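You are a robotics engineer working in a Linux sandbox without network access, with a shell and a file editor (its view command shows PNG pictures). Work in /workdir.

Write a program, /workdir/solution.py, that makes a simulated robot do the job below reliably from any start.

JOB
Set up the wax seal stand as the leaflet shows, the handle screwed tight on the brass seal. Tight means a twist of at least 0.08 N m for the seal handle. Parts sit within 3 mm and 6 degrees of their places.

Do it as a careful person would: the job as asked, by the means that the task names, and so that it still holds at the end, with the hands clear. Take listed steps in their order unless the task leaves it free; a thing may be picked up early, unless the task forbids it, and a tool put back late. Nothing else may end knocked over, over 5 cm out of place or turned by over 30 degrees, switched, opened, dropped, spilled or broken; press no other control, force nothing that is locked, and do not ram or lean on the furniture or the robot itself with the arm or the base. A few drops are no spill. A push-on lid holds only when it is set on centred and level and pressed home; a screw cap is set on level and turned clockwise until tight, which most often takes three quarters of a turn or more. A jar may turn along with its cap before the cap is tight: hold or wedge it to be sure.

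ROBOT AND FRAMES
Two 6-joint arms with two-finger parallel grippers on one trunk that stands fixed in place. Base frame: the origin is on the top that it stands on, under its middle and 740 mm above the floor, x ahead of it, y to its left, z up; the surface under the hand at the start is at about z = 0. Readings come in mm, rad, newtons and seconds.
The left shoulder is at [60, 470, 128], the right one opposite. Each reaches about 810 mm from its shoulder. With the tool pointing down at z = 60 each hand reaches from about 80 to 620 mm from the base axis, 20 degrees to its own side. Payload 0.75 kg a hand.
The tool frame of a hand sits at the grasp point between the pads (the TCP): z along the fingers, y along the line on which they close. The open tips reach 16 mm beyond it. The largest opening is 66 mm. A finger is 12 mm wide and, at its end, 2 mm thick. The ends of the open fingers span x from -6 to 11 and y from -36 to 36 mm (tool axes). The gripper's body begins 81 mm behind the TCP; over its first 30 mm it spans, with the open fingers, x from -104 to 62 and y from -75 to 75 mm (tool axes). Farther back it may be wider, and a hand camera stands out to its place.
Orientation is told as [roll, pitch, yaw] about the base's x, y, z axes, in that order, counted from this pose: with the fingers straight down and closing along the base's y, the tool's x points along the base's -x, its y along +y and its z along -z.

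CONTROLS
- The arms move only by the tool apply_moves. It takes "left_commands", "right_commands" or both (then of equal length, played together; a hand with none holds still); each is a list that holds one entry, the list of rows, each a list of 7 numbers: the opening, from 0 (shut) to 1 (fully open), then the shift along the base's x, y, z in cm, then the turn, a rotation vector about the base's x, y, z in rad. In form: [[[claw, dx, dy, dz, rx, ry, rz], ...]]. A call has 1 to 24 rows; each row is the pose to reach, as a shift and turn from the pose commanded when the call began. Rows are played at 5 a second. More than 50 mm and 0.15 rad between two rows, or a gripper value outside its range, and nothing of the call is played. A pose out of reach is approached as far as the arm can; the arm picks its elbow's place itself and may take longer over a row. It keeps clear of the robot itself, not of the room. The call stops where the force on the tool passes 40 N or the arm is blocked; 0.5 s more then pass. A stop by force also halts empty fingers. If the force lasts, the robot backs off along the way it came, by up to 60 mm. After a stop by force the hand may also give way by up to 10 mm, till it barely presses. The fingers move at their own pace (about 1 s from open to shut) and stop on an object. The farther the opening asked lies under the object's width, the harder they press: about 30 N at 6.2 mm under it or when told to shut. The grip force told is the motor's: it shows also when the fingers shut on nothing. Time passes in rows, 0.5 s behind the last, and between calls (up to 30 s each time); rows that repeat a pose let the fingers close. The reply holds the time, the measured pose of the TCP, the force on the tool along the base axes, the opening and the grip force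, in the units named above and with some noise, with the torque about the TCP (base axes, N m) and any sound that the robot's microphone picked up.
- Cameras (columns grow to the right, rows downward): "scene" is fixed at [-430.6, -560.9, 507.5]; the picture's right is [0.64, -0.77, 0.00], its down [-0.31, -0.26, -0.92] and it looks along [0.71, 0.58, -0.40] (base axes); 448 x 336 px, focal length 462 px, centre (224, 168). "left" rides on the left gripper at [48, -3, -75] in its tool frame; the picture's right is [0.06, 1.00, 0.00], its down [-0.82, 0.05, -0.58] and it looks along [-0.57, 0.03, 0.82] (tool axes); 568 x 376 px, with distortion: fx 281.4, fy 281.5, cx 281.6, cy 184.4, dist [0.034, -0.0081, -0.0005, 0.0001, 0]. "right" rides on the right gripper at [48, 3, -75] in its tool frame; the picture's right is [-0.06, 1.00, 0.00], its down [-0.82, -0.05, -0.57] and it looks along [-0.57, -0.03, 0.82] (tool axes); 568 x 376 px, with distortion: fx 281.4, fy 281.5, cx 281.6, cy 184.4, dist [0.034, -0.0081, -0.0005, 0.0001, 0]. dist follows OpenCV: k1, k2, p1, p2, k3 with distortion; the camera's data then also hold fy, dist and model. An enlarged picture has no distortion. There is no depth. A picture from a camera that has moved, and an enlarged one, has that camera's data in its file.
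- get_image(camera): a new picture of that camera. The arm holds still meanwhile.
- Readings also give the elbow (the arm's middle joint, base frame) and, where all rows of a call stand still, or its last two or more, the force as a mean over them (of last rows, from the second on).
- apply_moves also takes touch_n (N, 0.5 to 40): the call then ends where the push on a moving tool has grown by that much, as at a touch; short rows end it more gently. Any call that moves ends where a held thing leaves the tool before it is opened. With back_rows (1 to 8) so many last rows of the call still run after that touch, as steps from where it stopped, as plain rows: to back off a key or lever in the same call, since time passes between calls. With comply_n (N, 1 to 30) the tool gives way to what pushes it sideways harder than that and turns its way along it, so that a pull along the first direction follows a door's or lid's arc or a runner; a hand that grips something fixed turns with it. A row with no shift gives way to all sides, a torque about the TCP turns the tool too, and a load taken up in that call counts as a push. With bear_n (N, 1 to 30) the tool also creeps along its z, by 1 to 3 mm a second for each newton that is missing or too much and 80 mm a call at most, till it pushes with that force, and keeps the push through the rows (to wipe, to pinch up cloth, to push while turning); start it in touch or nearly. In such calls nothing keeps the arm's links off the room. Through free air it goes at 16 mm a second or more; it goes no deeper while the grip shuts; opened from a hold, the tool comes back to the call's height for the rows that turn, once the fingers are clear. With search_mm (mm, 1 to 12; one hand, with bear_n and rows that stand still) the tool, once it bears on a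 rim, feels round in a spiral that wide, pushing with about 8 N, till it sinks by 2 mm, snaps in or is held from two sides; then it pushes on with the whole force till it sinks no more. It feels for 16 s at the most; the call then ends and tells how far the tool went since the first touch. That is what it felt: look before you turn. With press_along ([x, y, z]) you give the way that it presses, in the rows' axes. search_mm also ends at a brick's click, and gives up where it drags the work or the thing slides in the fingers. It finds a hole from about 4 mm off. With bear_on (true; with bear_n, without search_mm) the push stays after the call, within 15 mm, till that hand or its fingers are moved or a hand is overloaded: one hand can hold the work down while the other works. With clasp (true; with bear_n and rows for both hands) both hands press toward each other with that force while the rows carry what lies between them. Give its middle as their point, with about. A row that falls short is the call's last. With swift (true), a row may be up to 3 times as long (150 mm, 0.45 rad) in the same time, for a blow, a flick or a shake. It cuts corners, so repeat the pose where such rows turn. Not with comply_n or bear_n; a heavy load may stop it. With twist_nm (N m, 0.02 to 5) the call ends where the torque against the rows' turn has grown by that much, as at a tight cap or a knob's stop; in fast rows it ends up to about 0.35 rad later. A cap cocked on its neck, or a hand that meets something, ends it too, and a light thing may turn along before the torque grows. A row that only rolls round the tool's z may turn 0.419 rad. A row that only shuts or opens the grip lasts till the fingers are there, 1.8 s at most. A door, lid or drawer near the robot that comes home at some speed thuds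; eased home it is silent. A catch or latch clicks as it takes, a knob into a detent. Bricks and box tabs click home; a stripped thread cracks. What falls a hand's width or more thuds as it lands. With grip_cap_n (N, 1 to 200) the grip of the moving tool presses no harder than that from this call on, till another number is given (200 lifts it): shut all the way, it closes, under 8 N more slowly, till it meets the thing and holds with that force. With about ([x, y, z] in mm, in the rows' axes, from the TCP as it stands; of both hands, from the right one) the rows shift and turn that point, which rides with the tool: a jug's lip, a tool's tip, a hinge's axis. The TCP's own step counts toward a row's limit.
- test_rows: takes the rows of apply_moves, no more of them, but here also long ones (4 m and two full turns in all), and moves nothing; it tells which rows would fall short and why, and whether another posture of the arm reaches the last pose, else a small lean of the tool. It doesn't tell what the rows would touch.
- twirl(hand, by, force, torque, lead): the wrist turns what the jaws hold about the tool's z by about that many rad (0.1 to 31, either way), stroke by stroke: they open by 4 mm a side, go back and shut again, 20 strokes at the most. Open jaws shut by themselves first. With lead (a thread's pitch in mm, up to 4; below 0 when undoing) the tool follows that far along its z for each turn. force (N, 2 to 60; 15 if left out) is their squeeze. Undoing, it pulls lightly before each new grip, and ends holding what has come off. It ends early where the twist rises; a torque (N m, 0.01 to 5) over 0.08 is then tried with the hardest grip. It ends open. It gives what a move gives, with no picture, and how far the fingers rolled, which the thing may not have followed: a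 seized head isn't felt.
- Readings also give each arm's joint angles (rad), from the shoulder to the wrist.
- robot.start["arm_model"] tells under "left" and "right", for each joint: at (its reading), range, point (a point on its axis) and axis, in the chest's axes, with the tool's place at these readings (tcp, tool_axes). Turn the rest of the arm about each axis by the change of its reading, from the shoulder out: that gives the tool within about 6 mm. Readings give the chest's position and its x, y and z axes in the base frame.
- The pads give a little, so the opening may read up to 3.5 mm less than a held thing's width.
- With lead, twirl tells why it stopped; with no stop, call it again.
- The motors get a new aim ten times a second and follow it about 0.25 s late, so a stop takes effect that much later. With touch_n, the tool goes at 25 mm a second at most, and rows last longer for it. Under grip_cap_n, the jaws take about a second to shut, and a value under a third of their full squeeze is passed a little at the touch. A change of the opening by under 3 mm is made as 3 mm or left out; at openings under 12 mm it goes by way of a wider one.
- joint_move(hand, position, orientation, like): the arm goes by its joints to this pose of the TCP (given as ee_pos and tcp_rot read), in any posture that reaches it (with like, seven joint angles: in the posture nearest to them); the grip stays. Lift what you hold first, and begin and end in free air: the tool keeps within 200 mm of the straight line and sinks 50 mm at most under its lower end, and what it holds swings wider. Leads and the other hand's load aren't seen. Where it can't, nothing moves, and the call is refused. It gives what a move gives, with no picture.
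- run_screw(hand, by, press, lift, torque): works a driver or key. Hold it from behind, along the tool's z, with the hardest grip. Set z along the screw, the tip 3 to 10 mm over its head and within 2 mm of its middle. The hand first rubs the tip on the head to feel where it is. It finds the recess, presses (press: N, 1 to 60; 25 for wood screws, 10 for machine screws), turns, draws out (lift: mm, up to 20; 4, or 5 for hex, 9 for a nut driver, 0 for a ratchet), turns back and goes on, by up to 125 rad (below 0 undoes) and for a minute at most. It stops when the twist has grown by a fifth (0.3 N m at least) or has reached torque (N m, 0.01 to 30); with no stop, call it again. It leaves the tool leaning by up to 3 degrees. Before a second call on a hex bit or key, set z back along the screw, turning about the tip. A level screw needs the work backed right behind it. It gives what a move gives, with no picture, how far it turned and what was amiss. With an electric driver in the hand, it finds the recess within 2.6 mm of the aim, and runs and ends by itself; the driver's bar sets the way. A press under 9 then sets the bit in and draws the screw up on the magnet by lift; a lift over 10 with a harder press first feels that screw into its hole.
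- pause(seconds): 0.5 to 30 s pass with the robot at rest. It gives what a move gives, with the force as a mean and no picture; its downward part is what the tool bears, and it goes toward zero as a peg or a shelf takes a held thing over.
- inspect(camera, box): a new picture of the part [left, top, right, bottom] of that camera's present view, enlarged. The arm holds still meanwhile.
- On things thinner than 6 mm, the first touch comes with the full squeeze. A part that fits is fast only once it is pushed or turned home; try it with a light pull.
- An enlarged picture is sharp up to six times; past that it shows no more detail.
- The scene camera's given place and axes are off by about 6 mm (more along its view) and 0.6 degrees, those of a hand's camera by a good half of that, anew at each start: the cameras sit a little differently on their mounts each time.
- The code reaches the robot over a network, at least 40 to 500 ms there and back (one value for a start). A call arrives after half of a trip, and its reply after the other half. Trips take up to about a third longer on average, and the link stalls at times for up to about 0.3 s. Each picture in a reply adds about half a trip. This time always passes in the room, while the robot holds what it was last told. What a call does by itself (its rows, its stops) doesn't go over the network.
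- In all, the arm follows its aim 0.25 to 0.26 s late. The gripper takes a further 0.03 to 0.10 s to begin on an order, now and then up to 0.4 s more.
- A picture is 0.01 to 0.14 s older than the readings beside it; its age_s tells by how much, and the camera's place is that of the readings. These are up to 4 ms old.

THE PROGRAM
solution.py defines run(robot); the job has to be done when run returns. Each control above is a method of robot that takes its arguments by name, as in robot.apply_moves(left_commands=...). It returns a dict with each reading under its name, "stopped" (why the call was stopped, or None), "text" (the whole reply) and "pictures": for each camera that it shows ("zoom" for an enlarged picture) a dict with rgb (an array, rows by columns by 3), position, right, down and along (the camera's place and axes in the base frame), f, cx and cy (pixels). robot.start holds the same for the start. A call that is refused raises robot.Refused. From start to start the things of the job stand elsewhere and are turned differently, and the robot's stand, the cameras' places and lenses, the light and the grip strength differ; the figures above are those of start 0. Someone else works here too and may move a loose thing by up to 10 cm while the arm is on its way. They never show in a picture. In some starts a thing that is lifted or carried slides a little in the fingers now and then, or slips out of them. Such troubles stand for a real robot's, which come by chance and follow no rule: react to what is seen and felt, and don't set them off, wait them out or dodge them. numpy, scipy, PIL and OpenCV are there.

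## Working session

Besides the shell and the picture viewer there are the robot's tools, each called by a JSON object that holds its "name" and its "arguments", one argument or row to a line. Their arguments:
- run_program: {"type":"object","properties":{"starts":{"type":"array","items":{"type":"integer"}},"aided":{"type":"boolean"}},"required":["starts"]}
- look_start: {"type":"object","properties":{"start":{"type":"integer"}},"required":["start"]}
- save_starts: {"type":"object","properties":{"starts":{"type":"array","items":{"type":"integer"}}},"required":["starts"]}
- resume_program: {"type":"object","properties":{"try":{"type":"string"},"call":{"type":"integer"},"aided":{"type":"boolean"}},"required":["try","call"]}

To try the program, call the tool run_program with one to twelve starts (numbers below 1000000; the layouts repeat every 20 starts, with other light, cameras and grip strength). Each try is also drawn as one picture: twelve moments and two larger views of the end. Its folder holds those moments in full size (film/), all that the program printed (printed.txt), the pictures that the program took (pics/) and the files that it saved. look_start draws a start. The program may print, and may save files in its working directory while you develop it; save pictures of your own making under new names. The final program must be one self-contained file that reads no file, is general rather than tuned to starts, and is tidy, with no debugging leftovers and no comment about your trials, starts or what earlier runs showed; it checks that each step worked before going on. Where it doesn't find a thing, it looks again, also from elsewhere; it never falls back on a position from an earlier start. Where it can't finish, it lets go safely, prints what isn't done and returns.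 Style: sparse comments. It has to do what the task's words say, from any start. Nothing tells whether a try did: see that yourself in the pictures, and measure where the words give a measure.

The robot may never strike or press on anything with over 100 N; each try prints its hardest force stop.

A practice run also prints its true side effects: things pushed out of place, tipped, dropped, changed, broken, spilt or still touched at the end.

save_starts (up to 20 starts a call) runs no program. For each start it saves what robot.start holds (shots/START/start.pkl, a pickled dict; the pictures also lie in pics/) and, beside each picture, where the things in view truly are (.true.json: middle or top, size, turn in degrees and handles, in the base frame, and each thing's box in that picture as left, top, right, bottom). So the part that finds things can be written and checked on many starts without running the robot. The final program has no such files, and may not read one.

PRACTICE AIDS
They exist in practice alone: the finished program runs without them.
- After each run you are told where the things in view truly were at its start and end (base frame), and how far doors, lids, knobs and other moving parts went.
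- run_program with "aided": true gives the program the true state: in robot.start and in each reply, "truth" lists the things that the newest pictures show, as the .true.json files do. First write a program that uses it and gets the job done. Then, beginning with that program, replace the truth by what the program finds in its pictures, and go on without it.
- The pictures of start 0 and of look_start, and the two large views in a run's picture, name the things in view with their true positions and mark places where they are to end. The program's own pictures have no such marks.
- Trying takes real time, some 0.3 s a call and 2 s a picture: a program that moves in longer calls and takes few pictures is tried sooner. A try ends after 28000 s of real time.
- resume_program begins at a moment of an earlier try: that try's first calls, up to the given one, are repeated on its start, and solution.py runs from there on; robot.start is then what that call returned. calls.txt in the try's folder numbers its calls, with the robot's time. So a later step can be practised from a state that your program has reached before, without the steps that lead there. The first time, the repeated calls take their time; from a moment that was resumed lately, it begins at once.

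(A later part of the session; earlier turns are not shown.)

```bash
cd /workdir && for d in runs/058_* runs/059_*; do grep -aE "plan ->|measure ->|TROUBLE|in_place|gripped|search|CALL|UNDONE" $d/log.txt | grep -av "joint_move\|pause\|twist_nm" | cut -c1-140 | head -24; done
```

```text
  29   search handle
  47     measure -> handle [ -9.7  -79.94  61.81] [-44.7 101.9  32.2] tilt 109 0.69
  47    plan -> handle right grasp [ -0.88 -70.34  68.95] [  65.4 -148.4   10.7] lean 19 goal [ -69.71 -177.16   16.12] [-22.   81.9  24.4] 
  55    measure -> handle [ -9.8  -79.47  63.12] [-45.3 102.6  31.2] tilt 110 0.76
  64     gripped -> handle* [ 0.1  -0.41 -0.37 -0.24 -0.41 -0.97] 0.78
  69     gripped -> handle [ 0.12  0.05  0.06 -0.    0.06  0.09] 0.82
  76    plan -> handle right grasp [ -18.36 -147.5    25.46] [  39.  -145.5   10.4] lean 30 goal [  20. -200.    8.] [  0.   0. -60.] False
  83    measure -> handle [ -69.95 -176.07   15.87] [-22.   82.7  24.5] tilt 85 0.85
  92     gripped -> handle* [-5.02 -0.54  7.6   0.34 -0.32 -0.36] 0.77
  97     gripped -> handle [2.27 0.11 1.67 0.1  0.12 0.34] 0.69
 104    plan -> handle right grasp [  20. -200.   64.] [ 127.3 -127.3    0. ] lean 0 goal [  0. -68.  45.] [  0.   0. -60.] True
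 112    measure -> handle [  20.22 -199.04    8.06] [ -0.1  -0.  -60.1] tilt 0 0.75
 124     gripped -> handle* [ 0.72 -0.75  0.19  0.92  0.25 -0.08] 0.67
 128     gripped -> handle [ 0.05 -0.03 -0.02  0.03  0.03 -0.09] 0.63
 132     gripped -> handle [ 0.05  0.   -0.04  0.01  0.05  0.03] 0.61
 139     gripped -> handle [-0.28  0.02 -0.02 -0.02 -0.35  0.02] 0.62
 145   in_place -> True handle miss [ 0.01 -0.28 -0.35 -0.1  -0.04 -0.01]
 292   in_place -> True spoon miss [0.18 0.2  0.5  0.04 0.58 0.2 ]
 297   in_place -> True handle miss [-0.31 -0.46 -0.8  -0.07  0.04 -0.06]
 302  UNDONE []
  13   survey TROUBLE the mat was not found
  13  UNDONE ['the handle is not in its place', 'the handle is not screwed tight']
```

```bash
cd /workdir && ls && ls runs/059_start473 runs/059_start473/pics && cat runs/059_start473/printed.txt | head -50 && cat runs/059_start473/calls.txt | tail -20
```

```text
base.py
cal.pkl
casts.pkl
casts.py
cov.py
dev_solution.py
dp.py
dv.py
e1.py
e2.py
e3.py
e4.py
e5.py
e6.py
e7.py
ed.py
ev.sh
fake.py
final_candidate.py
fit0.py
kin0.py
lg.sh
log.txt
m.png
m.py
m1.png
m180.png
m189.png
m2.png
mk.sh
off.py
old
ov.py
pics
plot.py
replay.py
runs
sh.py
shots
sim.py
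solution.py
src
st.py
st2.py
start0
t1.py
t10.py
t11.py
t12.py
t13.py
t14.py
t15.py
t16.py
t17.py
t18.py
t19.py
t2.py
t20.py
t21.pkl
t21.py
t22.py
t23.py
t24.py
t25.py
t26.py
t27.py
t28.py
t29.py
t3.py
t30.py
t31.py
t32.py
t33.py
t4.py
t5.py
t6.py
t7.py
t8.py
t9.py
tr.sh
v
vis0.py
zm.py
runs/059_start473:
calls.txt
film
film.png
log.txt
pics
printed.txt
solution.py

runs/059_start473/pics:
284_left.json
284_left.png
285_right.json
285_right.png
290_left.json
290_left.png
292_left.json
292_left.png
294_left.json
294_left.png
296_left.json
296_left.png
298_left.json
298_left.png
EXC Lost('the mat was not found')
['the handle is not in its place', 'the handle is not screwed tight']
Traceback (most recent call last):
  File "solution.py", line 1897, in run
    pickle.dump(dict(arms=[(a.cal, a.q, a.width) for a in job.arms], start={k: v for k, v in robot.start.items() if k != 'pictures'} | dict(pictures={s: robot.start['pictures'][s] for s in ('left', 'right')}), places={p.name: (q.p, q.R) for p, q in job.places.items()}, seated=[p.name for p in job.seated], held=job.held and job.held.name), open('state.pkl', 'wb'))
                                                                                                                                                         ~~~~~~~~~~~~~~~~~~~~~~~^^^
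KeyError: 'left'
243 381.1 s get_image
244 381.5 s inspect
245 387.9 s apply_moves
246 393.4 s apply_moves
247 394.4 s apply_moves
248 394.5 s get_image
249 394.7 s get_image
250 396.4 s apply_moves
251 397.4 s apply_moves
252 400.2 s apply_moves
253 403.1 s apply_moves
254 403.2 s get_image
255 404.9 s apply_moves
256 405.0 s get_image
257 407.0 s apply_moves
258 407.1 s get_image
259 410.0 s apply_moves
260 410.1 s get_image
261 413.2 s apply_moves
262 413.4 s get_image
```

```bash
cd /workdir && wc -l src/*.py && cat src/a_head.py src/b_view.py
```

```text
   107 src/a_head.py
   230 src/b_view.py
   292 src/c_arm.py
   393 src/d_parts.py
    64 src/dev_collect.py
    24 src/dev_fric.py
    40 src/dev_geo.py
    41 src/dev_ins.py
    39 src/dev_land.py
    15 src/dev_last.py
    15 src/dev_mount.py
    21 src/dev_roll.py
    25 src/dev_self.py
    23 src/dev_slip.py
     3 src/dev_snap.py
    21 src/dev_topple.py
    49 src/dev_twist.py
   108 src/e_room.py
   654 src/f_job.py
   115 src/z_log.py
  2279 total
"""Sets up the wax seal stand: tea light, stove, spoon, brass seal, screwed-on handle.

All geometry is in mm in the stand's frame: the origin lies on the table under the round
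pocket and y points to the spoon's fork. The hand cameras find their true pose from the
mat's grid, and these fixes calibrate the arms as the job goes on.
"""
import copy
from contextlib import suppress
from functools import cached_property, reduce
from itertools import product

import cv2
import numpy as np
from scipy.optimize import least_squares
from scipy.spatial.transform import Rotation

X, Y, Z = np.eye(3)
DEG = np.pi / 180
DOWN = np.diag([-1.0, 1.0, -1.0])

MAT_Z = 8.0
MAT_MID = np.array([20.0, 0.0])
MAT_HALF = np.array([120.0, 260.0])
BOLD_LINES = np.array([4, 1])
STAND_Z = 30.0
POCKET_Z = 23.0
STAND_HALF = np.array([40.0, 96.0])


class Trouble(Exception):
    """A step did not work."""


class Blocked(Trouble):
    """A move was not begun, as it is out of reach or something is in its way."""


class Lost(Trouble):
    """A thing is nowhere to be seen, or out of reach."""


def check(stopped):
    if stopped:
        raise Trouble("a move was stopped: %s" % stopped)


def best_fit(fits):
    """The pair of pose and score with the highest score."""
    return max(fits, key=lambda fit: fit[1])


def norm(v):
    return np.linalg.norm(v, axis=-1)


def unit(v):
    return v / np.maximum(norm(v), 1e-9)[..., None]


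def rot(v):
    v = np.array(v, float)
    return Rotation.from_rotvec(v.reshape(-1, 3)).as_matrix().reshape(v.shape + (3,))


def rotvec(R):
    return Rotation.from_matrix(R.reshape(-1, 3, 3).copy()).as_rotvec().reshape(R.shape[:-1])


def angle(a, b):
    return np.arccos(np.clip((unit(a) * unit(b)).sum(-1), -1, 1))


def facing(yaw, lean=0.0):
    """Tool axes with the camera looking toward yaw; lean tips its view toward the vertical."""
    return rot(Z * yaw) @ rot(Y * lean) @ DOWN


class Pose:
    """A rigid pose, or an array of them."""

    def __init__(self, p=(0, 0, 0), R=np.eye(3)):
        self.p, self.R = np.array(p, float), np.array(R, float)

    def __matmul__(self, other):
        return Pose(self.p + (self.R @ other.p[..., None])[..., 0], self.R @ other.R)

    def __getitem__(self, i):
        return Pose(self.p[i], self.R[i])

    def __call__(self, points):
        return points @ np.swapaxes(self.R, -1, -2) + self.p[..., None, :]

    def inv(self):
        Rt = np.swapaxes(self.R, -1, -2)
        return Pose(-(Rt @ self.p[..., None])[..., 0], Rt)

    def moved(self, shift=(0, 0, 0), turn=(0, 0, 0)):
        return Pose(self.p + shift, rot(turn) @ self.R)

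    def to(self, other):
        """Shift and rotation vector that lead to the other pose."""
        turn = rotvec(other.R @ np.swapaxes(self.R, -1, -2))
        return np.concatenate([other.p - self.p, turn], -1)

    @staticmethod
    def stack(poses):
        return Pose([a.p for a in poses], [a.R for a in poses])


GREY, PALE, WOOD, GOLD, COPPER, BROWN, WAX, DARK = range(8)
# Each colour as a line in the plane of log(red / green) and log(green / blue).
HUES = np.array([[[-0.04, -0.04], [0.06, 0.06]],
                 [[0.00, 0.02], [0.08, 0.13]],
                 [[0.14, 0.27], [0.26, 0.45]],
                 [[0.02, 0.50], [0.36, 1.05]],
                 [[0.45, 0.42], [0.80, 0.78]],
                 [[0.22, 0.06], [0.58, 0.23]],
                 [[0.60, 0.01], [1.40, -0.22]]], np.float32)


class View:
    """One picture with its camera. `hidden` marks what the fingers cover."""

    def __init__(self, pic):
        self.picture, self.rgb = pic, np.asarray(pic["rgb"], np.float32)
        self.h, self.w = self.rgb.shape[:2]
        self.f = pic["f"]
        self.K = np.array([[self.f, 0, pic["cx"] - 0.5], [0, pic.get("fy", self.f), pic["cy"] - 0.5], [0, 0, 1]])
        self.dist = np.array(pic.get("dist", np.zeros(5)), float)
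        u, _, vt = np.linalg.svd(np.array([pic["right"], pic["down"], pic["along"]]).T)
        self.cam = Pose(pic["position"], u @ vt)
        self.hidden = np.zeros((self.h, self.w), np.uint8)
        self.fixed, self.frame = False, Pose()
        self.grey = np.ones(3)

    @cached_property
    def colours(self):
        """How far each pixel belongs to each of the HUES."""
        soft = cv2.GaussianBlur(self.rgb, (0, 0), 0.8)
        log = np.log((soft + 4) / self.grey).astype(np.float32)
        hue = -np.diff(log)
        # An overexposed channel does not show the cast, and must not come out too cold.
        cast = np.maximum(-np.diff(np.log(self.grey)), 0) * (soft[..., :2] > 245)
        hue += np.clip(np.maximum(hue[..., 1:], 0) * [0.5, 0] + [0, 0.03] - hue, 0, cast)
        near = []
        for a, b in HUES:
            t = np.clip((hue - a) @ (b - a) / ((b - a) @ (b - a)), 0, 1)
            near.append(1 / (1 + (norm(hue - a - t[..., None] * (b - a)) / 0.05) ** 4))
        near = np.stack(near, -1)
        bright = np.clip((log.mean(2) - np.log(np.percentile(self.rgb, 97))) / 0.15 + 3.3, 0, 1)
        near[..., PALE] *= bright
        near[..., GREY] *= 1 - bright
        near /= near.sum(-1, keepdims=True) + 0.003
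        near[..., GOLD] = np.maximum(near[..., GOLD], 0.4 * (self.rgb[..., :2].min(2) > 246))
        dark = np.clip((50 - self.rgb.max(2)) / 20 + 0.5, 0, 1)[..., None]
        return np.concatenate([near * (1 - 0.5 * dark), dark], -1).astype(np.float32)

    @cached_property
    def tones(self):
        """The picture with its contrasts evened out, for finding edges."""
        root = np.sqrt(cv2.GaussianBlur(self.rgb, (0, 0), 0.7) + 8)
        return 2 * root - root.mean(2, keepdims=True)

    def within(self, frame):
        view = copy.copy(self)
        view.cam, view.frame = frame.inv() @ self.cam, self.frame @ frame
        return view

    def project(self, points):
        c = (points - self.cam.p) @ self.cam.R
        depth = np.maximum(c[..., 2], 1.0)
        x, y = c[..., 0] / depth, c[..., 1] / depth
        k1, k2, p1, p2 = self.dist[:4]
        r2 = np.minimum(x * x + y * y, 3)
        g = 1 + k1 * r2 + k2 * r2 * r2
        u = x * g + 2 * p1 * x * y + p2 * (r2 + 2 * x * x)
        v = y * g + 2 * p2 * x * y + p1 * (r2 + 2 * y * y)
        return np.stack([u, v], -1) * np.diag(self.K)[:2] + self.K[:2, 2]

    def rays(self, uv):
        xy = cv2.undistortPoints(np.array(uv, float).reshape(-1, 1, 2), self.K, self.dist)
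        return np.c_[xy.reshape(-1, 2), np.ones(len(xy))]

    def on_level(self, uv, z):
        d = self.rays(uv) @ self.cam.R.T
        return self.cam.p + d * ((z - self.cam.p[2]) / np.minimum(d[:, 2], -1e-3))[:, None]

    def pick(self, image, uv):
        u = np.clip(uv[..., 0] + 0.5, 0, self.w - 1).astype(int)
        return image[np.clip(uv[..., 1] + 0.5, 0, self.h - 1).astype(int), u]

    def sample(self, image, uv):
        u, v = np.clip(uv[..., 0], 0, self.w - 1.001), np.clip(uv[..., 1], 0, self.h - 1.001)
        i, j = v.astype(int), u.astype(int)
        a, b = (v - i)[..., None], (u - j)[..., None]
        return ((1 - a) * ((1 - b) * image[i, j] + b * image[i, j + 1])
                + a * ((1 - b) * image[i + 1, j] + b * image[i + 1, j + 1]))

    def shows(self, uv):
        inside = (uv > 2).all(-1) & (uv < [self.w - 3, self.h - 3]).all(-1)
        return inside & (self.pick(self.hidden, uv) == 0)

    def cover(self, points, margin):
        hull = cv2.convexHull(np.clip(self.project(points), -5000, 5000).astype(np.int32))
        cv2.fillConvexPoly(self.hidden, hull, 1)
        cv2.polylines(self.hidden, [hull], True, 1, 2 * margin + 1)


def grid_lines(view, anywhere):
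    """Pixels on thin bright lines of a grey ground: place, direction across, strength."""
    g = cv2.GaussianBlur(np.log(view.rgb.mean(2) + 12), (0, 0), 1.3)
    gy, gx = np.gradient(g)
    gxy, gxx = np.gradient(gx)
    gyy = np.gradient(gy)[0]
    spread = np.hypot((gxx - gyy) / 2, gxy)
    peak = spread - (gxx + gyy) / 2
    a = np.arctan2(-2 * gxy, gyy - gxx) / 2
    off = (gx * np.cos(a) + gy * np.sin(a)) / np.maximum(peak, 1e-9)
    calm = cv2.dilate(np.hypot(gx, gy), np.ones((7, 7), np.uint8)) < 0.09
    soft = cv2.GaussianBlur(view.rgb, (0, 0), 1.5) / view.grey
    grey = (np.ptp(soft, axis=2) < 0.36 * soft.max(2)) & (soft.mean(2) > 25)
    line = (np.abs(off) < 0.6) & (peak > 0.0015) & (np.abs(2 * spread - peak) < 0.45 * peak)
    v, u = np.nonzero(line & calm & grey)
    if len(u) == 0:
        return np.zeros((0, 2)), np.zeros((0, 2)), np.zeros(0)
    across = np.c_[np.cos(a[v, u]), np.sin(a[v, u])]
    uv = np.c_[u, v] + across * off[v, u, None]
    ground = view.on_level(uv, MAT_Z)
    ray = ground - view.cam.p
    keep = view.shows(uv) & (-10 * view.f * ray[:, 2] > 6.5 * norm(ray) ** 2)
    if anywhere:
        keep &= soft[v, u, 0] < 1.22 * soft[v, u, 2]
    else:
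        keep &= (np.abs(ground[:, :2] - MAT_MID) < MAT_HALF - 8).all(1)
        for level in (ground, view.on_level(uv, STAND_Z)):
            keep &= (np.abs(level[:, :2]) > STAND_HALF + 1).any(1)
    return uv[keep], across[keep], peak[v, u][keep]


def fit_grid(rays, planes, weight, cam, turn_sd, height_span):
    """Camera pose, up to whole cells, that lays the line pixels on the 10 mm grid."""
    R = cam.R
    for tol in (0.15, 0.1, 0.07, 0.05, 0.05):
        n = planes @ R.T
        crossing = (np.abs(n[:, 1]) > np.abs(n[:, 0])).astype(int)
        along = np.eye(3)[1 - crossing]
        miss, J = (n * along).sum(1), np.cross(n, along)
        w = weight / (1 + (miss / tol) ** 2) ** 2 / 0.15 ** 2
        pull = (J.T * w) @ miss + rotvec(R @ cam.R.T) / turn_sd ** 2
        R = rot(-np.linalg.solve((J.T * w) @ J + np.eye(3) / turn_sd ** 2, pull)) @ R
    weight = weight * (np.abs(miss) < 0.15)
    rows, height = np.arange(len(rays)), cam.p[2] - MAT_Z
    d = rays @ R.T
    slope = d[:, :2] / -d[:, 2:]
    far = norm(slope - np.median(slope, 0)) * height
    heights = height + np.arange(-height_span, height_span + 0.1, 0.5)
    wave = np.exp(0.2j * np.pi * heights[:, None] * slope[rows, crossing]) * weight / (1 + (far / 70) ** 2)
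    wave = np.stack([wave[:, crossing == k].sum(1) for k in (0, 1)], 1)
    best = np.argmax(np.abs(wave).sum(1))
    p = np.r_[-np.angle(wave[best]) / (0.2 * np.pi), heights[best] + MAT_Z]
    p[:2] += 10 * np.round((cam.p[:2] - p[:2]) / 10)
    for reach, tol in ((50, 2), (70, 1.5), (100, 1.2), (150, 1), (300, 0.7), (300, 0.5), (300, 0.4)):
        d = rays @ R.T
        d *= ((MAT_Z - p[2]) / d[:, 2])[:, None]
        at = (p + d)[rows, crossing]
        miss = (at + 5) % 10 - 5
        g = np.eye(3)[crossing] - np.outer(d[rows, crossing] / d[:, 2], Z)
        J = np.c_[g, np.cross(d, g)]
        w = weight / (1 + (miss / tol) ** 2) ** 2 / (1 + (far / reach) ** 4) / norm(g) ** 2
        info = (J.T * w) @ J + np.diag([0.01] * 3 + [1000] * 3)
        step = np.linalg.solve(info, -(J.T * w) @ miss)
        p, R = p + step[:3], rot(step[3:]) @ R
    good = (np.abs(miss) < 0.6) & (weight > 0)
    share = min((weight * good)[crossing == k].sum() / (weight[crossing == k].sum() + 12) for k in (0, 1))
    return share, Pose(p, R), np.linalg.inv(info) * 0.5, good, crossing, np.round(at / 10).astype(int)


def fix_on_mat(view, rough, anywhere=False):
    """True camera pose and its covariance from the mat's grid, or None."""
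    uv, across, strength = grid_lines(view, anywhere)
    if len(uv) < 150:
        return None
    rays = view.rays(uv)
    planes = unit(np.cross(rays, view.rays(uv + across[:, ::-1] * [1, -1])))
    weight = np.minimum(strength / np.percentile(strength, 80), 1)
    tries = [np.zeros(3)] + ([0.04 * X, -0.04 * X, 0.04 * Y, -0.04 * Y] if rough else [])
    turn_sd, span = (0.04, 25) if rough else (0.004, 5)
    fits = [fit_grid(rays, planes, weight, view.cam.moved(turn=t), turn_sd, span) for t in tries]
    share, cam, cov, good, crossing, number = max(fits, key=lambda fit: fit[0])
    if share < 0.6:
        return None
    if rough:
        for k in (0, 1):
            sets = [strength[good & (crossing == k) & (number % 5 == j)] for j in range(5)]
            bold = np.array([s.sum() / (len(s) + 3) for s in sets])
            if bold.max() < 1.2 * np.sort(bold)[-2]:
                return None
            cam.p[k] += 10 * (BOLD_LINES[k] - bold.argmax())
            cam.p[k] += 50 * np.round((view.cam.p[k] - cam.p[k]) / 50)
    elif norm(cam.p - view.cam.p) > 4 or norm(view.cam.to(cam)[3:]) > 1.5 * DEG:
        return None
    return cam, cov


def cast_of(greys):
    return np.median(greys / greys.mean(1, keepdims=True), 0) * [1.015, 1, 0.985]


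def first_cast(view):
    """The colour cast of the picture, taking its least warm parts for grey."""
    rgb = cv2.GaussianBlur(view.rgb, (0, 0), 2)[view.hidden == 0] + 4
    rgb = rgb[rgb.max(1) <= max(240, np.percentile(rgb.max(1), 20))]
    return cast_of(rgb[np.argsort(rgb[:, 0] / rgb[:, 2])[:len(rgb) // 4]])


def mat_cast(view):
    """The colour cast of the picture, from the grey of the mat."""
    cells = np.mgrid[-90:131:8, -250:251:8].reshape(2, -1).T
    cells = cells[(np.abs(cells) > STAND_HALF + 20).any(1)]
    uv = view.project(np.c_[cells, np.full(len(cells), MAT_Z)])
    rgb = view.pick(view.rgb, uv[view.shows(uv)]) + 4
    rgb = rgb[np.ptp(np.log(rgb / view.grey), axis=1) < 0.3]
    return cast_of(rgb) if len(rgb) > 40 else view.grey


def stand_offset(view):
    """Where the stand's origin lies, in whole 50 mm squares, in a view that is fixed on the grid only."""
    cells = np.mgrid[-125:170:10, -295:300:10].reshape(2, -1).T
    kind = (np.abs(cells - MAT_MID) < MAT_HALF).all(1) * 1 + (np.abs(cells) < STAND_HALF).all(1)
    offsets = np.mgrid[0:551:50, -350:351:50, 0:1].reshape(3, -1).T
    uv = view.project(np.c_[cells, np.array([0, MAT_Z, STAND_Z])[kind]] + offsets[:, None])
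    soft = cv2.GaussianBlur(view.rgb, (0, 0), 2)
    log = np.log(soft / np.median(view.pick(soft, grid_lines(view, True)[0]), 0) + 0.02)
    seen = np.where(log[..., 0] - log[..., 2] > 0.28, 0, np.where(log.mean(2) > 0.35, 2, 1))
    score = (np.where(view.pick(seen, uv) == kind, 1, -1) * view.shows(uv) * np.where(kind == 2, 3, 1)).sum(1)
    second, best = np.argsort(score)[-2:]
    return offsets[best] if score[best] > max(score[second] + 40, 250) else None
```

```bash
cd /workdir && cat src/c_arm.py
```

```text
JOINTS = [0, 1, 3, 4, 5, 6]
# Joint offsets, sag of the joints, camera mount (shift, turn), base (shift, yaw).
CAL_MEAN = np.r_[np.zeros(6), np.array([0, 0, 0.3, -0.8, -0.7, 0]) * DEG, np.zeros(10)]
CAL_SD = np.r_[np.array([1.5, 1, 1, 3, 2, 3, 0.01, 0.4, 0.8, 0.7, 0.5, 0.01]) * DEG,
               [3.5] * 3, [0.4 * DEG] * 3, 15, 15, 0.5, 1.5 * DEG]
PLAY = np.array([0.18, 0.9, 0.4, 0.2, 0.3, 0.2]) * DEG
# The elbow's reading when the arm is stretched out.
STRAIGHT = 0.19
FULL_OPENING = 66.0
# Cuts through a finger: z, x from, x to, y from, y to (y counted from the pad's face).
FINGER = np.array([[16, -1.6, 8.4, 0, 1.5], [8, -2.9, 10, 0, 5], [0, -4.3, 11.6, 0, 8.6], [-12, -6.3, 13.9, 0, 14],
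                   [-25, -9, 17, 0, 20], [-42, -13, 21, 0, 28], [-60, -18, 28, 0, 28]])
# The gripper's body as balls: x, y, z, radius.
BODY = np.array([[-6, y, -95, 36] for y in (-58, -29, 0, 29, 58)]
                + [[50, 0, -86, 20], [-92, 0, -120, 42], [-55, 0, -125, 28], [0, 0, -150, 50], [0, 0, -200, 50]], float)


def finger_points(width, cuts=FINGER):
    one = np.array([[x, y, c[0]] for c in cuts for x in (c[1], (c[1] + c[2]) / 2, c[2]) for y in c[3:]])
    return [(one + Y * width / 2) * [1, side, 1] for side in (1, -1)]


class Arm:
    """One arm: calibrated kinematics, its camera, and moves that allow for joint friction."""

    def __init__(self, robot, side):
        self.robot, self.side = robot, side
        self.sign = 1 if side == "left" else -1
        start = robot.start
        model = start["arm_model"][side]
        chest = Pose(start["chest position"], np.array(start["chest axes"]).T)
        self.q_ref = np.array(model["at"])[JOINTS]
        self.points = chest(np.array(model["point"])[JOINTS])
        self.axes = unit(np.array(model["axis"])[JOINTS]) @ chest.R.T
        self.limits = np.array(model["range"])[JOINTS]
        self.tool_ref = chest @ Pose(model["tcp"], rot(rotvec(np.array(model["tool_axes"]).T)))
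        self.cal, self.cal_mean, self.cal_sd = CAL_MEAN.copy(), CAL_MEAN.copy(), CAL_SD.copy()
        self.fixes, self.grey = [], np.ones(3)
        self.lag, self.play = np.zeros(6), PLAY.copy()
        self.opening, self.spindle = FULL_OPENING, -Z
        self.read(start)
        self.mount = self.chain(self.q)[0].inv() @ View(start["pictures"][side]).cam

    def chain(self, q):
        """Uncalibrated tool pose with the joints' axes and places, in the base frame."""
        turns = rot(self.axes * (q - self.q_ref)[..., None])
        frame = Pose(np.zeros(q.shape[:-1] + (3,)), np.broadcast_to(np.eye(3), q.shape[:-1] + (3, 3)))
        axes, points = [], []
        for j, at in enumerate(self.points):
            axes.append(frame.R @ self.axes[j])
            points.append(frame.R @ at + frame.p)
            frame = frame @ Pose(at - turns[..., j, :, :] @ at, turns[..., j, :, :])
        return frame @ self.tool_ref, np.stack(axes, -2), np.stack(points, -2)

    def joints_for(self, pose, q, steps=25):
        for _ in range(steps):
            tool, axes, points = self.chain(q)
            miss = tool.to(pose) * [1, 1, 1, 200, 200, 200]
            if np.abs(miss).max() < 0.005:
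                break
            Jt = np.concatenate([np.cross(axes, tool.p[..., None, :] - points), 200 * axes], -1)
            step = np.linalg.solve(Jt @ np.swapaxes(Jt, -1, -2) + 20 * np.eye(6), Jt @ miss[..., None])[..., 0]
            q = q + step / np.maximum(np.abs(step).max(-1, keepdims=True) / 0.6, 1)
        return q, norm(miss) < 0.5

    def errors(self, q, cal):
        tool, axes, points = self.chain(q)
        hand, forearm = (tool.p + points[..., 4, :]) / 2, (points[..., 2, :] + points[..., 4, :]) / 2
        mass = np.stack([forearm] * 2 + [hand] * 4, -2)
        return cal[:6] + cal[6:12] * (axes * np.cross(mass - points, -Z)).sum(-1) / 300

    def base(self, cal=None):
        cal = self.cal if cal is None else cal
        return Pose(cal[18:21], rot(Z * cal[21]))

    def camera_mount(self, cal=None):
        cal = self.cal if cal is None else cal
        return Pose(cal[12:15], rot(cal[15:18])) @ self.mount

    def tool(self, q=None, cal=None):
        """True pose of the TCP."""
        q, cal = self.q if q is None else q, self.cal if cal is None else cal
        return self.base(cal) @ self.chain(q + self.errors(q, cal))[0]

    def solve(self, pose, near=None):
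        """Joint readings that give the true pose, and whether the arm can take them."""
        pose = self.base().inv() @ pose
        if near is None:
            wrist = pose.p - 200 * pose.R[..., 2] - self.points[0]
            q = np.zeros(pose.p.shape[:-1] + (6,)) + [0, 0.4, 1.3, 0, 1.4, 0]
            q[..., 0] = np.arctan2(wrist[..., 1], wrist[..., 0]) * self.axes[0, 2]
            tool, axes, _ = self.chain(q)
            q[..., 5] = (tool.to(pose)[..., 3:] * axes[..., 5, :]).sum(-1)
        else:
            q = np.zeros(pose.p.shape[:-1] + (6,)) + near
        q, ok = self.joints_for(pose, q)
        q = q - self.errors(q - self.cal[:6], self.cal)
        low, high = self.limits[:, 0] + 0.07, self.limits[:, 1] - 0.07
        low[2:5], high[3] = (0.5, -2, 0.2), 2
        if near is None:
            q[..., 5] = (q[..., 5] + np.pi) % (2 * np.pi) - np.pi
        else:
            low, high = np.minimum(low, near - 0.04), np.maximum(high, near + 0.04)
        return q, ok & ((q > low) & (q < high)).all(-1)

    def parked(self):
        """Joint readings that keep the hand high and on its own side."""
        return self.solve(self.base() @ Pose([320, self.sign * 400, 230], facing(-0.3 * self.sign)))[0]

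    def calibrate(self):
        qs = np.array([fix[0] for fix in self.fixes])
        cams = Pose.stack([fix[1] for fix in self.fixes])
        white = []
        for age, (_, _, cov) in enumerate(self.fixes[::-1]):
            slack = np.array([0.3] * 3 + [0.07 * DEG] * 3) * (0.3, 0.6, 1, 1.5)[min(age, 3)]
            white.insert(0, np.linalg.cholesky(np.linalg.inv(cov + np.diag(slack ** 2))).T)
        white = np.array(white)

        def misfit(x):
            cal = self.cal_mean + x * self.cal_sd
            miss = (white @ cams.to(self.tool(qs, cal) @ self.camera_mount(cal))[..., None])[..., 0]
            return np.r_[(miss / (1 + (norm(miss) / 6) ** 2)[:, None] ** 0.25).ravel(), x]

        x = least_squares(misfit, (self.cal - self.cal_mean) / self.cal_sd, max_nfev=10).x
        self.cal = self.cal_mean + x * self.cal_sd

    def look(self, box=None):
        if box is None:
            view = View(self.robot.get_image(camera=self.side)["pictures"][self.side])
        else:
            view = View(self.robot.inspect(camera=self.side, box=box)["pictures"]["zoom"])
        view.q, view.width, view.grey = self.q, self.width, self.grey
        self.place_view(view)
        return view

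    def place_view(self, view):
        view.tool = self.tool(view.q)
        view.cam = view.tool @ self.camera_mount()
        view.hidden[:] = 0
        margin = 9 if self.cal_sd[12] > 1 else 1
        for piece in finger_points(view.width, FINGER[:6]):
            view.cover(view.tool(piece), int(margin * view.f / 90))

    def fix(self, view):
        """Calibrates the arm with the view, if that shows enough of the mat."""
        fix = fix_on_mat(view, False) if len(self.fixes) > 2 else None
        fix = fix or fix_on_mat(view, True)
        if fix and len(self.fixes) > 2 and norm(fix[0].p - view.cam.p) > 12:
            fix = None
        if fix:
            self.fixes = self.fixes[-39:] + [(view.q, *fix)]
            self.calibrate()
            self.place_view(view)
            view.fixed = True
            view.grey = self.grey = 0.6 * self.grey + 0.4 * mat_cast(view)
        return view

    def find_fingers(self, views):
        """Corrects the camera's place on the hand by where the open fingertips show."""
        brightest = np.max([view.rgb for view in views], axis=0)
        view = View({**views[0].picture, "rgb": brightest * 80 / np.percentile(brightest.max(2), 70)})
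        view.cam = self.camera_mount()
        tips, share = FINGERTIPS.fit([view], Pose(), [5, 5, 5, 0.001, 0.001, 0.001], 6, 0.5)
        if share > 0.4:
            self.cal[12:15] = self.cal_mean[12:15] = self.cal[12:15] - tips.p
            self.cal_sd[12:15] = 0.15
            self.calibrate()
        return share > 0.4

    def zoom(self, view, points):
        """An enlarged picture of these points, from where the view was taken."""
        uv, size = view.project(points), np.array([view.w, view.h])
        half = size * np.clip((np.ptp(uv, axis=0) / size).max() / 2 + 0.04, 0.09, 0.5)
        middle = np.clip((uv.min(0) + uv.max(0)) / 2, half, size - half)
        return self.look([int(edge) for edge in np.r_[middle - half, middle + half]])

    def read(self, reply):
        side = self.side
        axes = Rotation.from_euler("xyz", reply[side + "_tcp_rot"]).as_matrix() @ DOWN
        rough = np.array(reply[side + "_joint angles"])[JOINTS]
        self.q = self.joints_for(Pose(reply[side + "_ee_pos"], axes), rough)[0]
        self.width = reply[side + "_grip_width"]
        self.force, self.twist = np.array(reply[side + "_ft_force"]), reply[side + "_torque"][2]
        self.reply = reply

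    def send(self, start, poses, **options):
        rows = [[self.opening / FULL_OPENING, *(step[:3] / 10), *step[3:]] for step in map(start.to, poses)]
        rows = [[float(value) for value in row] for row in rows]
        self.read(self.robot.apply_moves(**{self.side + "_commands": [rows]}, **options))
        self.spindle = rot(rows[-1][4:]) @ self.spindle
        return self.reply["stopped"]

    def anchor(self, q):
        """Commands a known posture, so that `spindle` is the very axis about which only the wrist turns."""
        pose = self.chain(q)[0].moved(8 * Z)
        angles = Rotation.from_matrix(pose.R @ DOWN).as_euler("xyz")
        self.read(self.robot.joint_move(hand=self.side, position=pose.p.tolist(), orientation=angles.tolist(),
                                        like=np.insert(q, 2, 0).tolist()))
        self.spindle, self.lag = pose.R[:, 2], np.zeros(6)
        return self.reply["stopped"]

    def roll(self, turn, step=0.25, **options):
        """Turns the wrist alone; seen from above, a positive turn is clockwise."""
        turns = np.linspace(0, turn, int(abs(turn) / step) + 2)[1:]
        self.lag[5] = np.sign(turn) * self.play[5]
        return self.send(Pose(), [Pose(R=rot(self.spindle * a)) for a in [*turns, turn, turn]], **options)

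    def bear_down(self):
        """Lets the joints tend downward, short of moving, so that a shaken hand does not creep up."""
        step = self.solve(self.tool().moved(-Z), self.q)[0] - self.q
        lag = 0.7 * self.play * np.clip(3 * step / np.abs(step).max(), -1, 1)
        lag[5] = self.lag[5]
        poses = self.chain(self.q + np.array([self.lag, lag]))[0]
        self.lag = lag
        return self.send(poses[0], [poses[1]] * 2)

    def bears_twist(self, least):
        """Whether the wrist keeps up at least this torque, taken over several readings."""
        twists = [self.twist]
        while len(twists) < 4 and np.mean(twists) > least:
            self.read(self.robot.pause(seconds=0.5))
            twists.append(self.twist)
        return np.mean(twists) > least

    def follow(self, path, pace=30.0, **options):
        """Runs through joint waypoints, leading each joint by its play. Returns why it stopped."""
        q0, lag0 = self.q.copy(), self.lag.copy()
        aims, lag, last = [q0 + lag0], lag0, q0
        for q in path:
            lag = np.clip(lag + 10 * (q - last), -self.play, self.play)
            probes = self.chain(np.linspace(aims[-1], q + lag, 9))[0]
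            steps = 8 * probes[:-1].to(probes[1:])
            turn = max(norm(steps[:, 3:]).max(), np.abs(q + lag - aims[-1]).max())
            count = int(max(norm(steps[:, :3]).max() / pace, turn / 0.13)) + 1
            aims += list(np.linspace(aims[-1], q + lag, count + 1)[1:])
            last = q
        poses = self.chain(np.array(aims + [aims[-1]]))[0]
        stopped = None
        for i in range(0, len(aims), 24):
            stopped = self.send(poses[i], [poses[k] for k in range(i + 1, min(i + 24, len(aims)) + 1)], **options)
            if stopped:
                self.lag = np.zeros(6)
                return stopped
        if self.q[2] < STRAIGHT + 0.1 < path[-1][2] - 0.2:
            # The elbow has snapped over, and rows do not bring it back.
            return self.anchor(path[-1])
        went = self.q - q0
        behind = aims[-1] - self.q
        sliding = (np.abs(went) > 0.4 * DEG) & (went * lag > 0)
        turned = sliding & (lag * lag0 < -0.9 * self.play ** 2)
        if len(aims) < 4 and np.abs(went).max() < 6 * DEG and not options:
            seen = np.clip(np.abs(behind - lag0) / 2, 0.5 * PLAY, 2 * PLAY)
            self.play = np.where(turned, 0.6 * self.play + 0.4 * seen, self.play)
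        self.lag = np.where(sliding, np.sign(lag) * self.play, np.clip(behind, -self.play, self.play))
        return None

    def straight(self, pose, pace=20.0, **options):
        here = self.tool()
        step = here.to(pose)
        count = int(max(norm(step[:3]) / 20, norm(step[3:]) / 0.12)) + 1
        path, q = [], self.q
        for k in range(1, count + 1):
            q, _ = self.solve(here.moved(step[:3] * k / count, step[3:] * k / count), q)
            path.append(q)
        if norm(self.tool(q).to(pose)[:3]) > 3:
            raise Blocked("a pose is out of reach")
        return self.follow(path, pace, **options)

    def give_way(self, shift):
        """Shifts the tool, unless that is out of reach."""
        with suppress(Blocked):
            check(self.straight(self.tool().moved(shift), 8))

    def settle(self, pose, tolerance, tries=4):
        """Corrects the tool's place until it lies within the tolerances along x, y and z."""
        for _ in range(tries):
            before = self.tool().p
            miss = pose.p - before
            if (np.abs(miss) < tolerance).all():
                break
            check(self.straight(pose))
            if miss[2] < -1.5 and self.tool().p[2] - before[2] > miss[2] / 4 and self.force[2] > 16:
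                self.straight(self.tool().moved(-2 * miss))
                raise Trouble("the fingers met something")
        if norm(pose.p - self.tool().p) > 5:
            raise Trouble("the %s hand fell short" % self.side)

    def grip(self, opening, **options):
        self.opening = float(np.clip(opening, 0, FULL_OPENING))
        return self.send(Pose(), [Pose()] * 2, **options)
```

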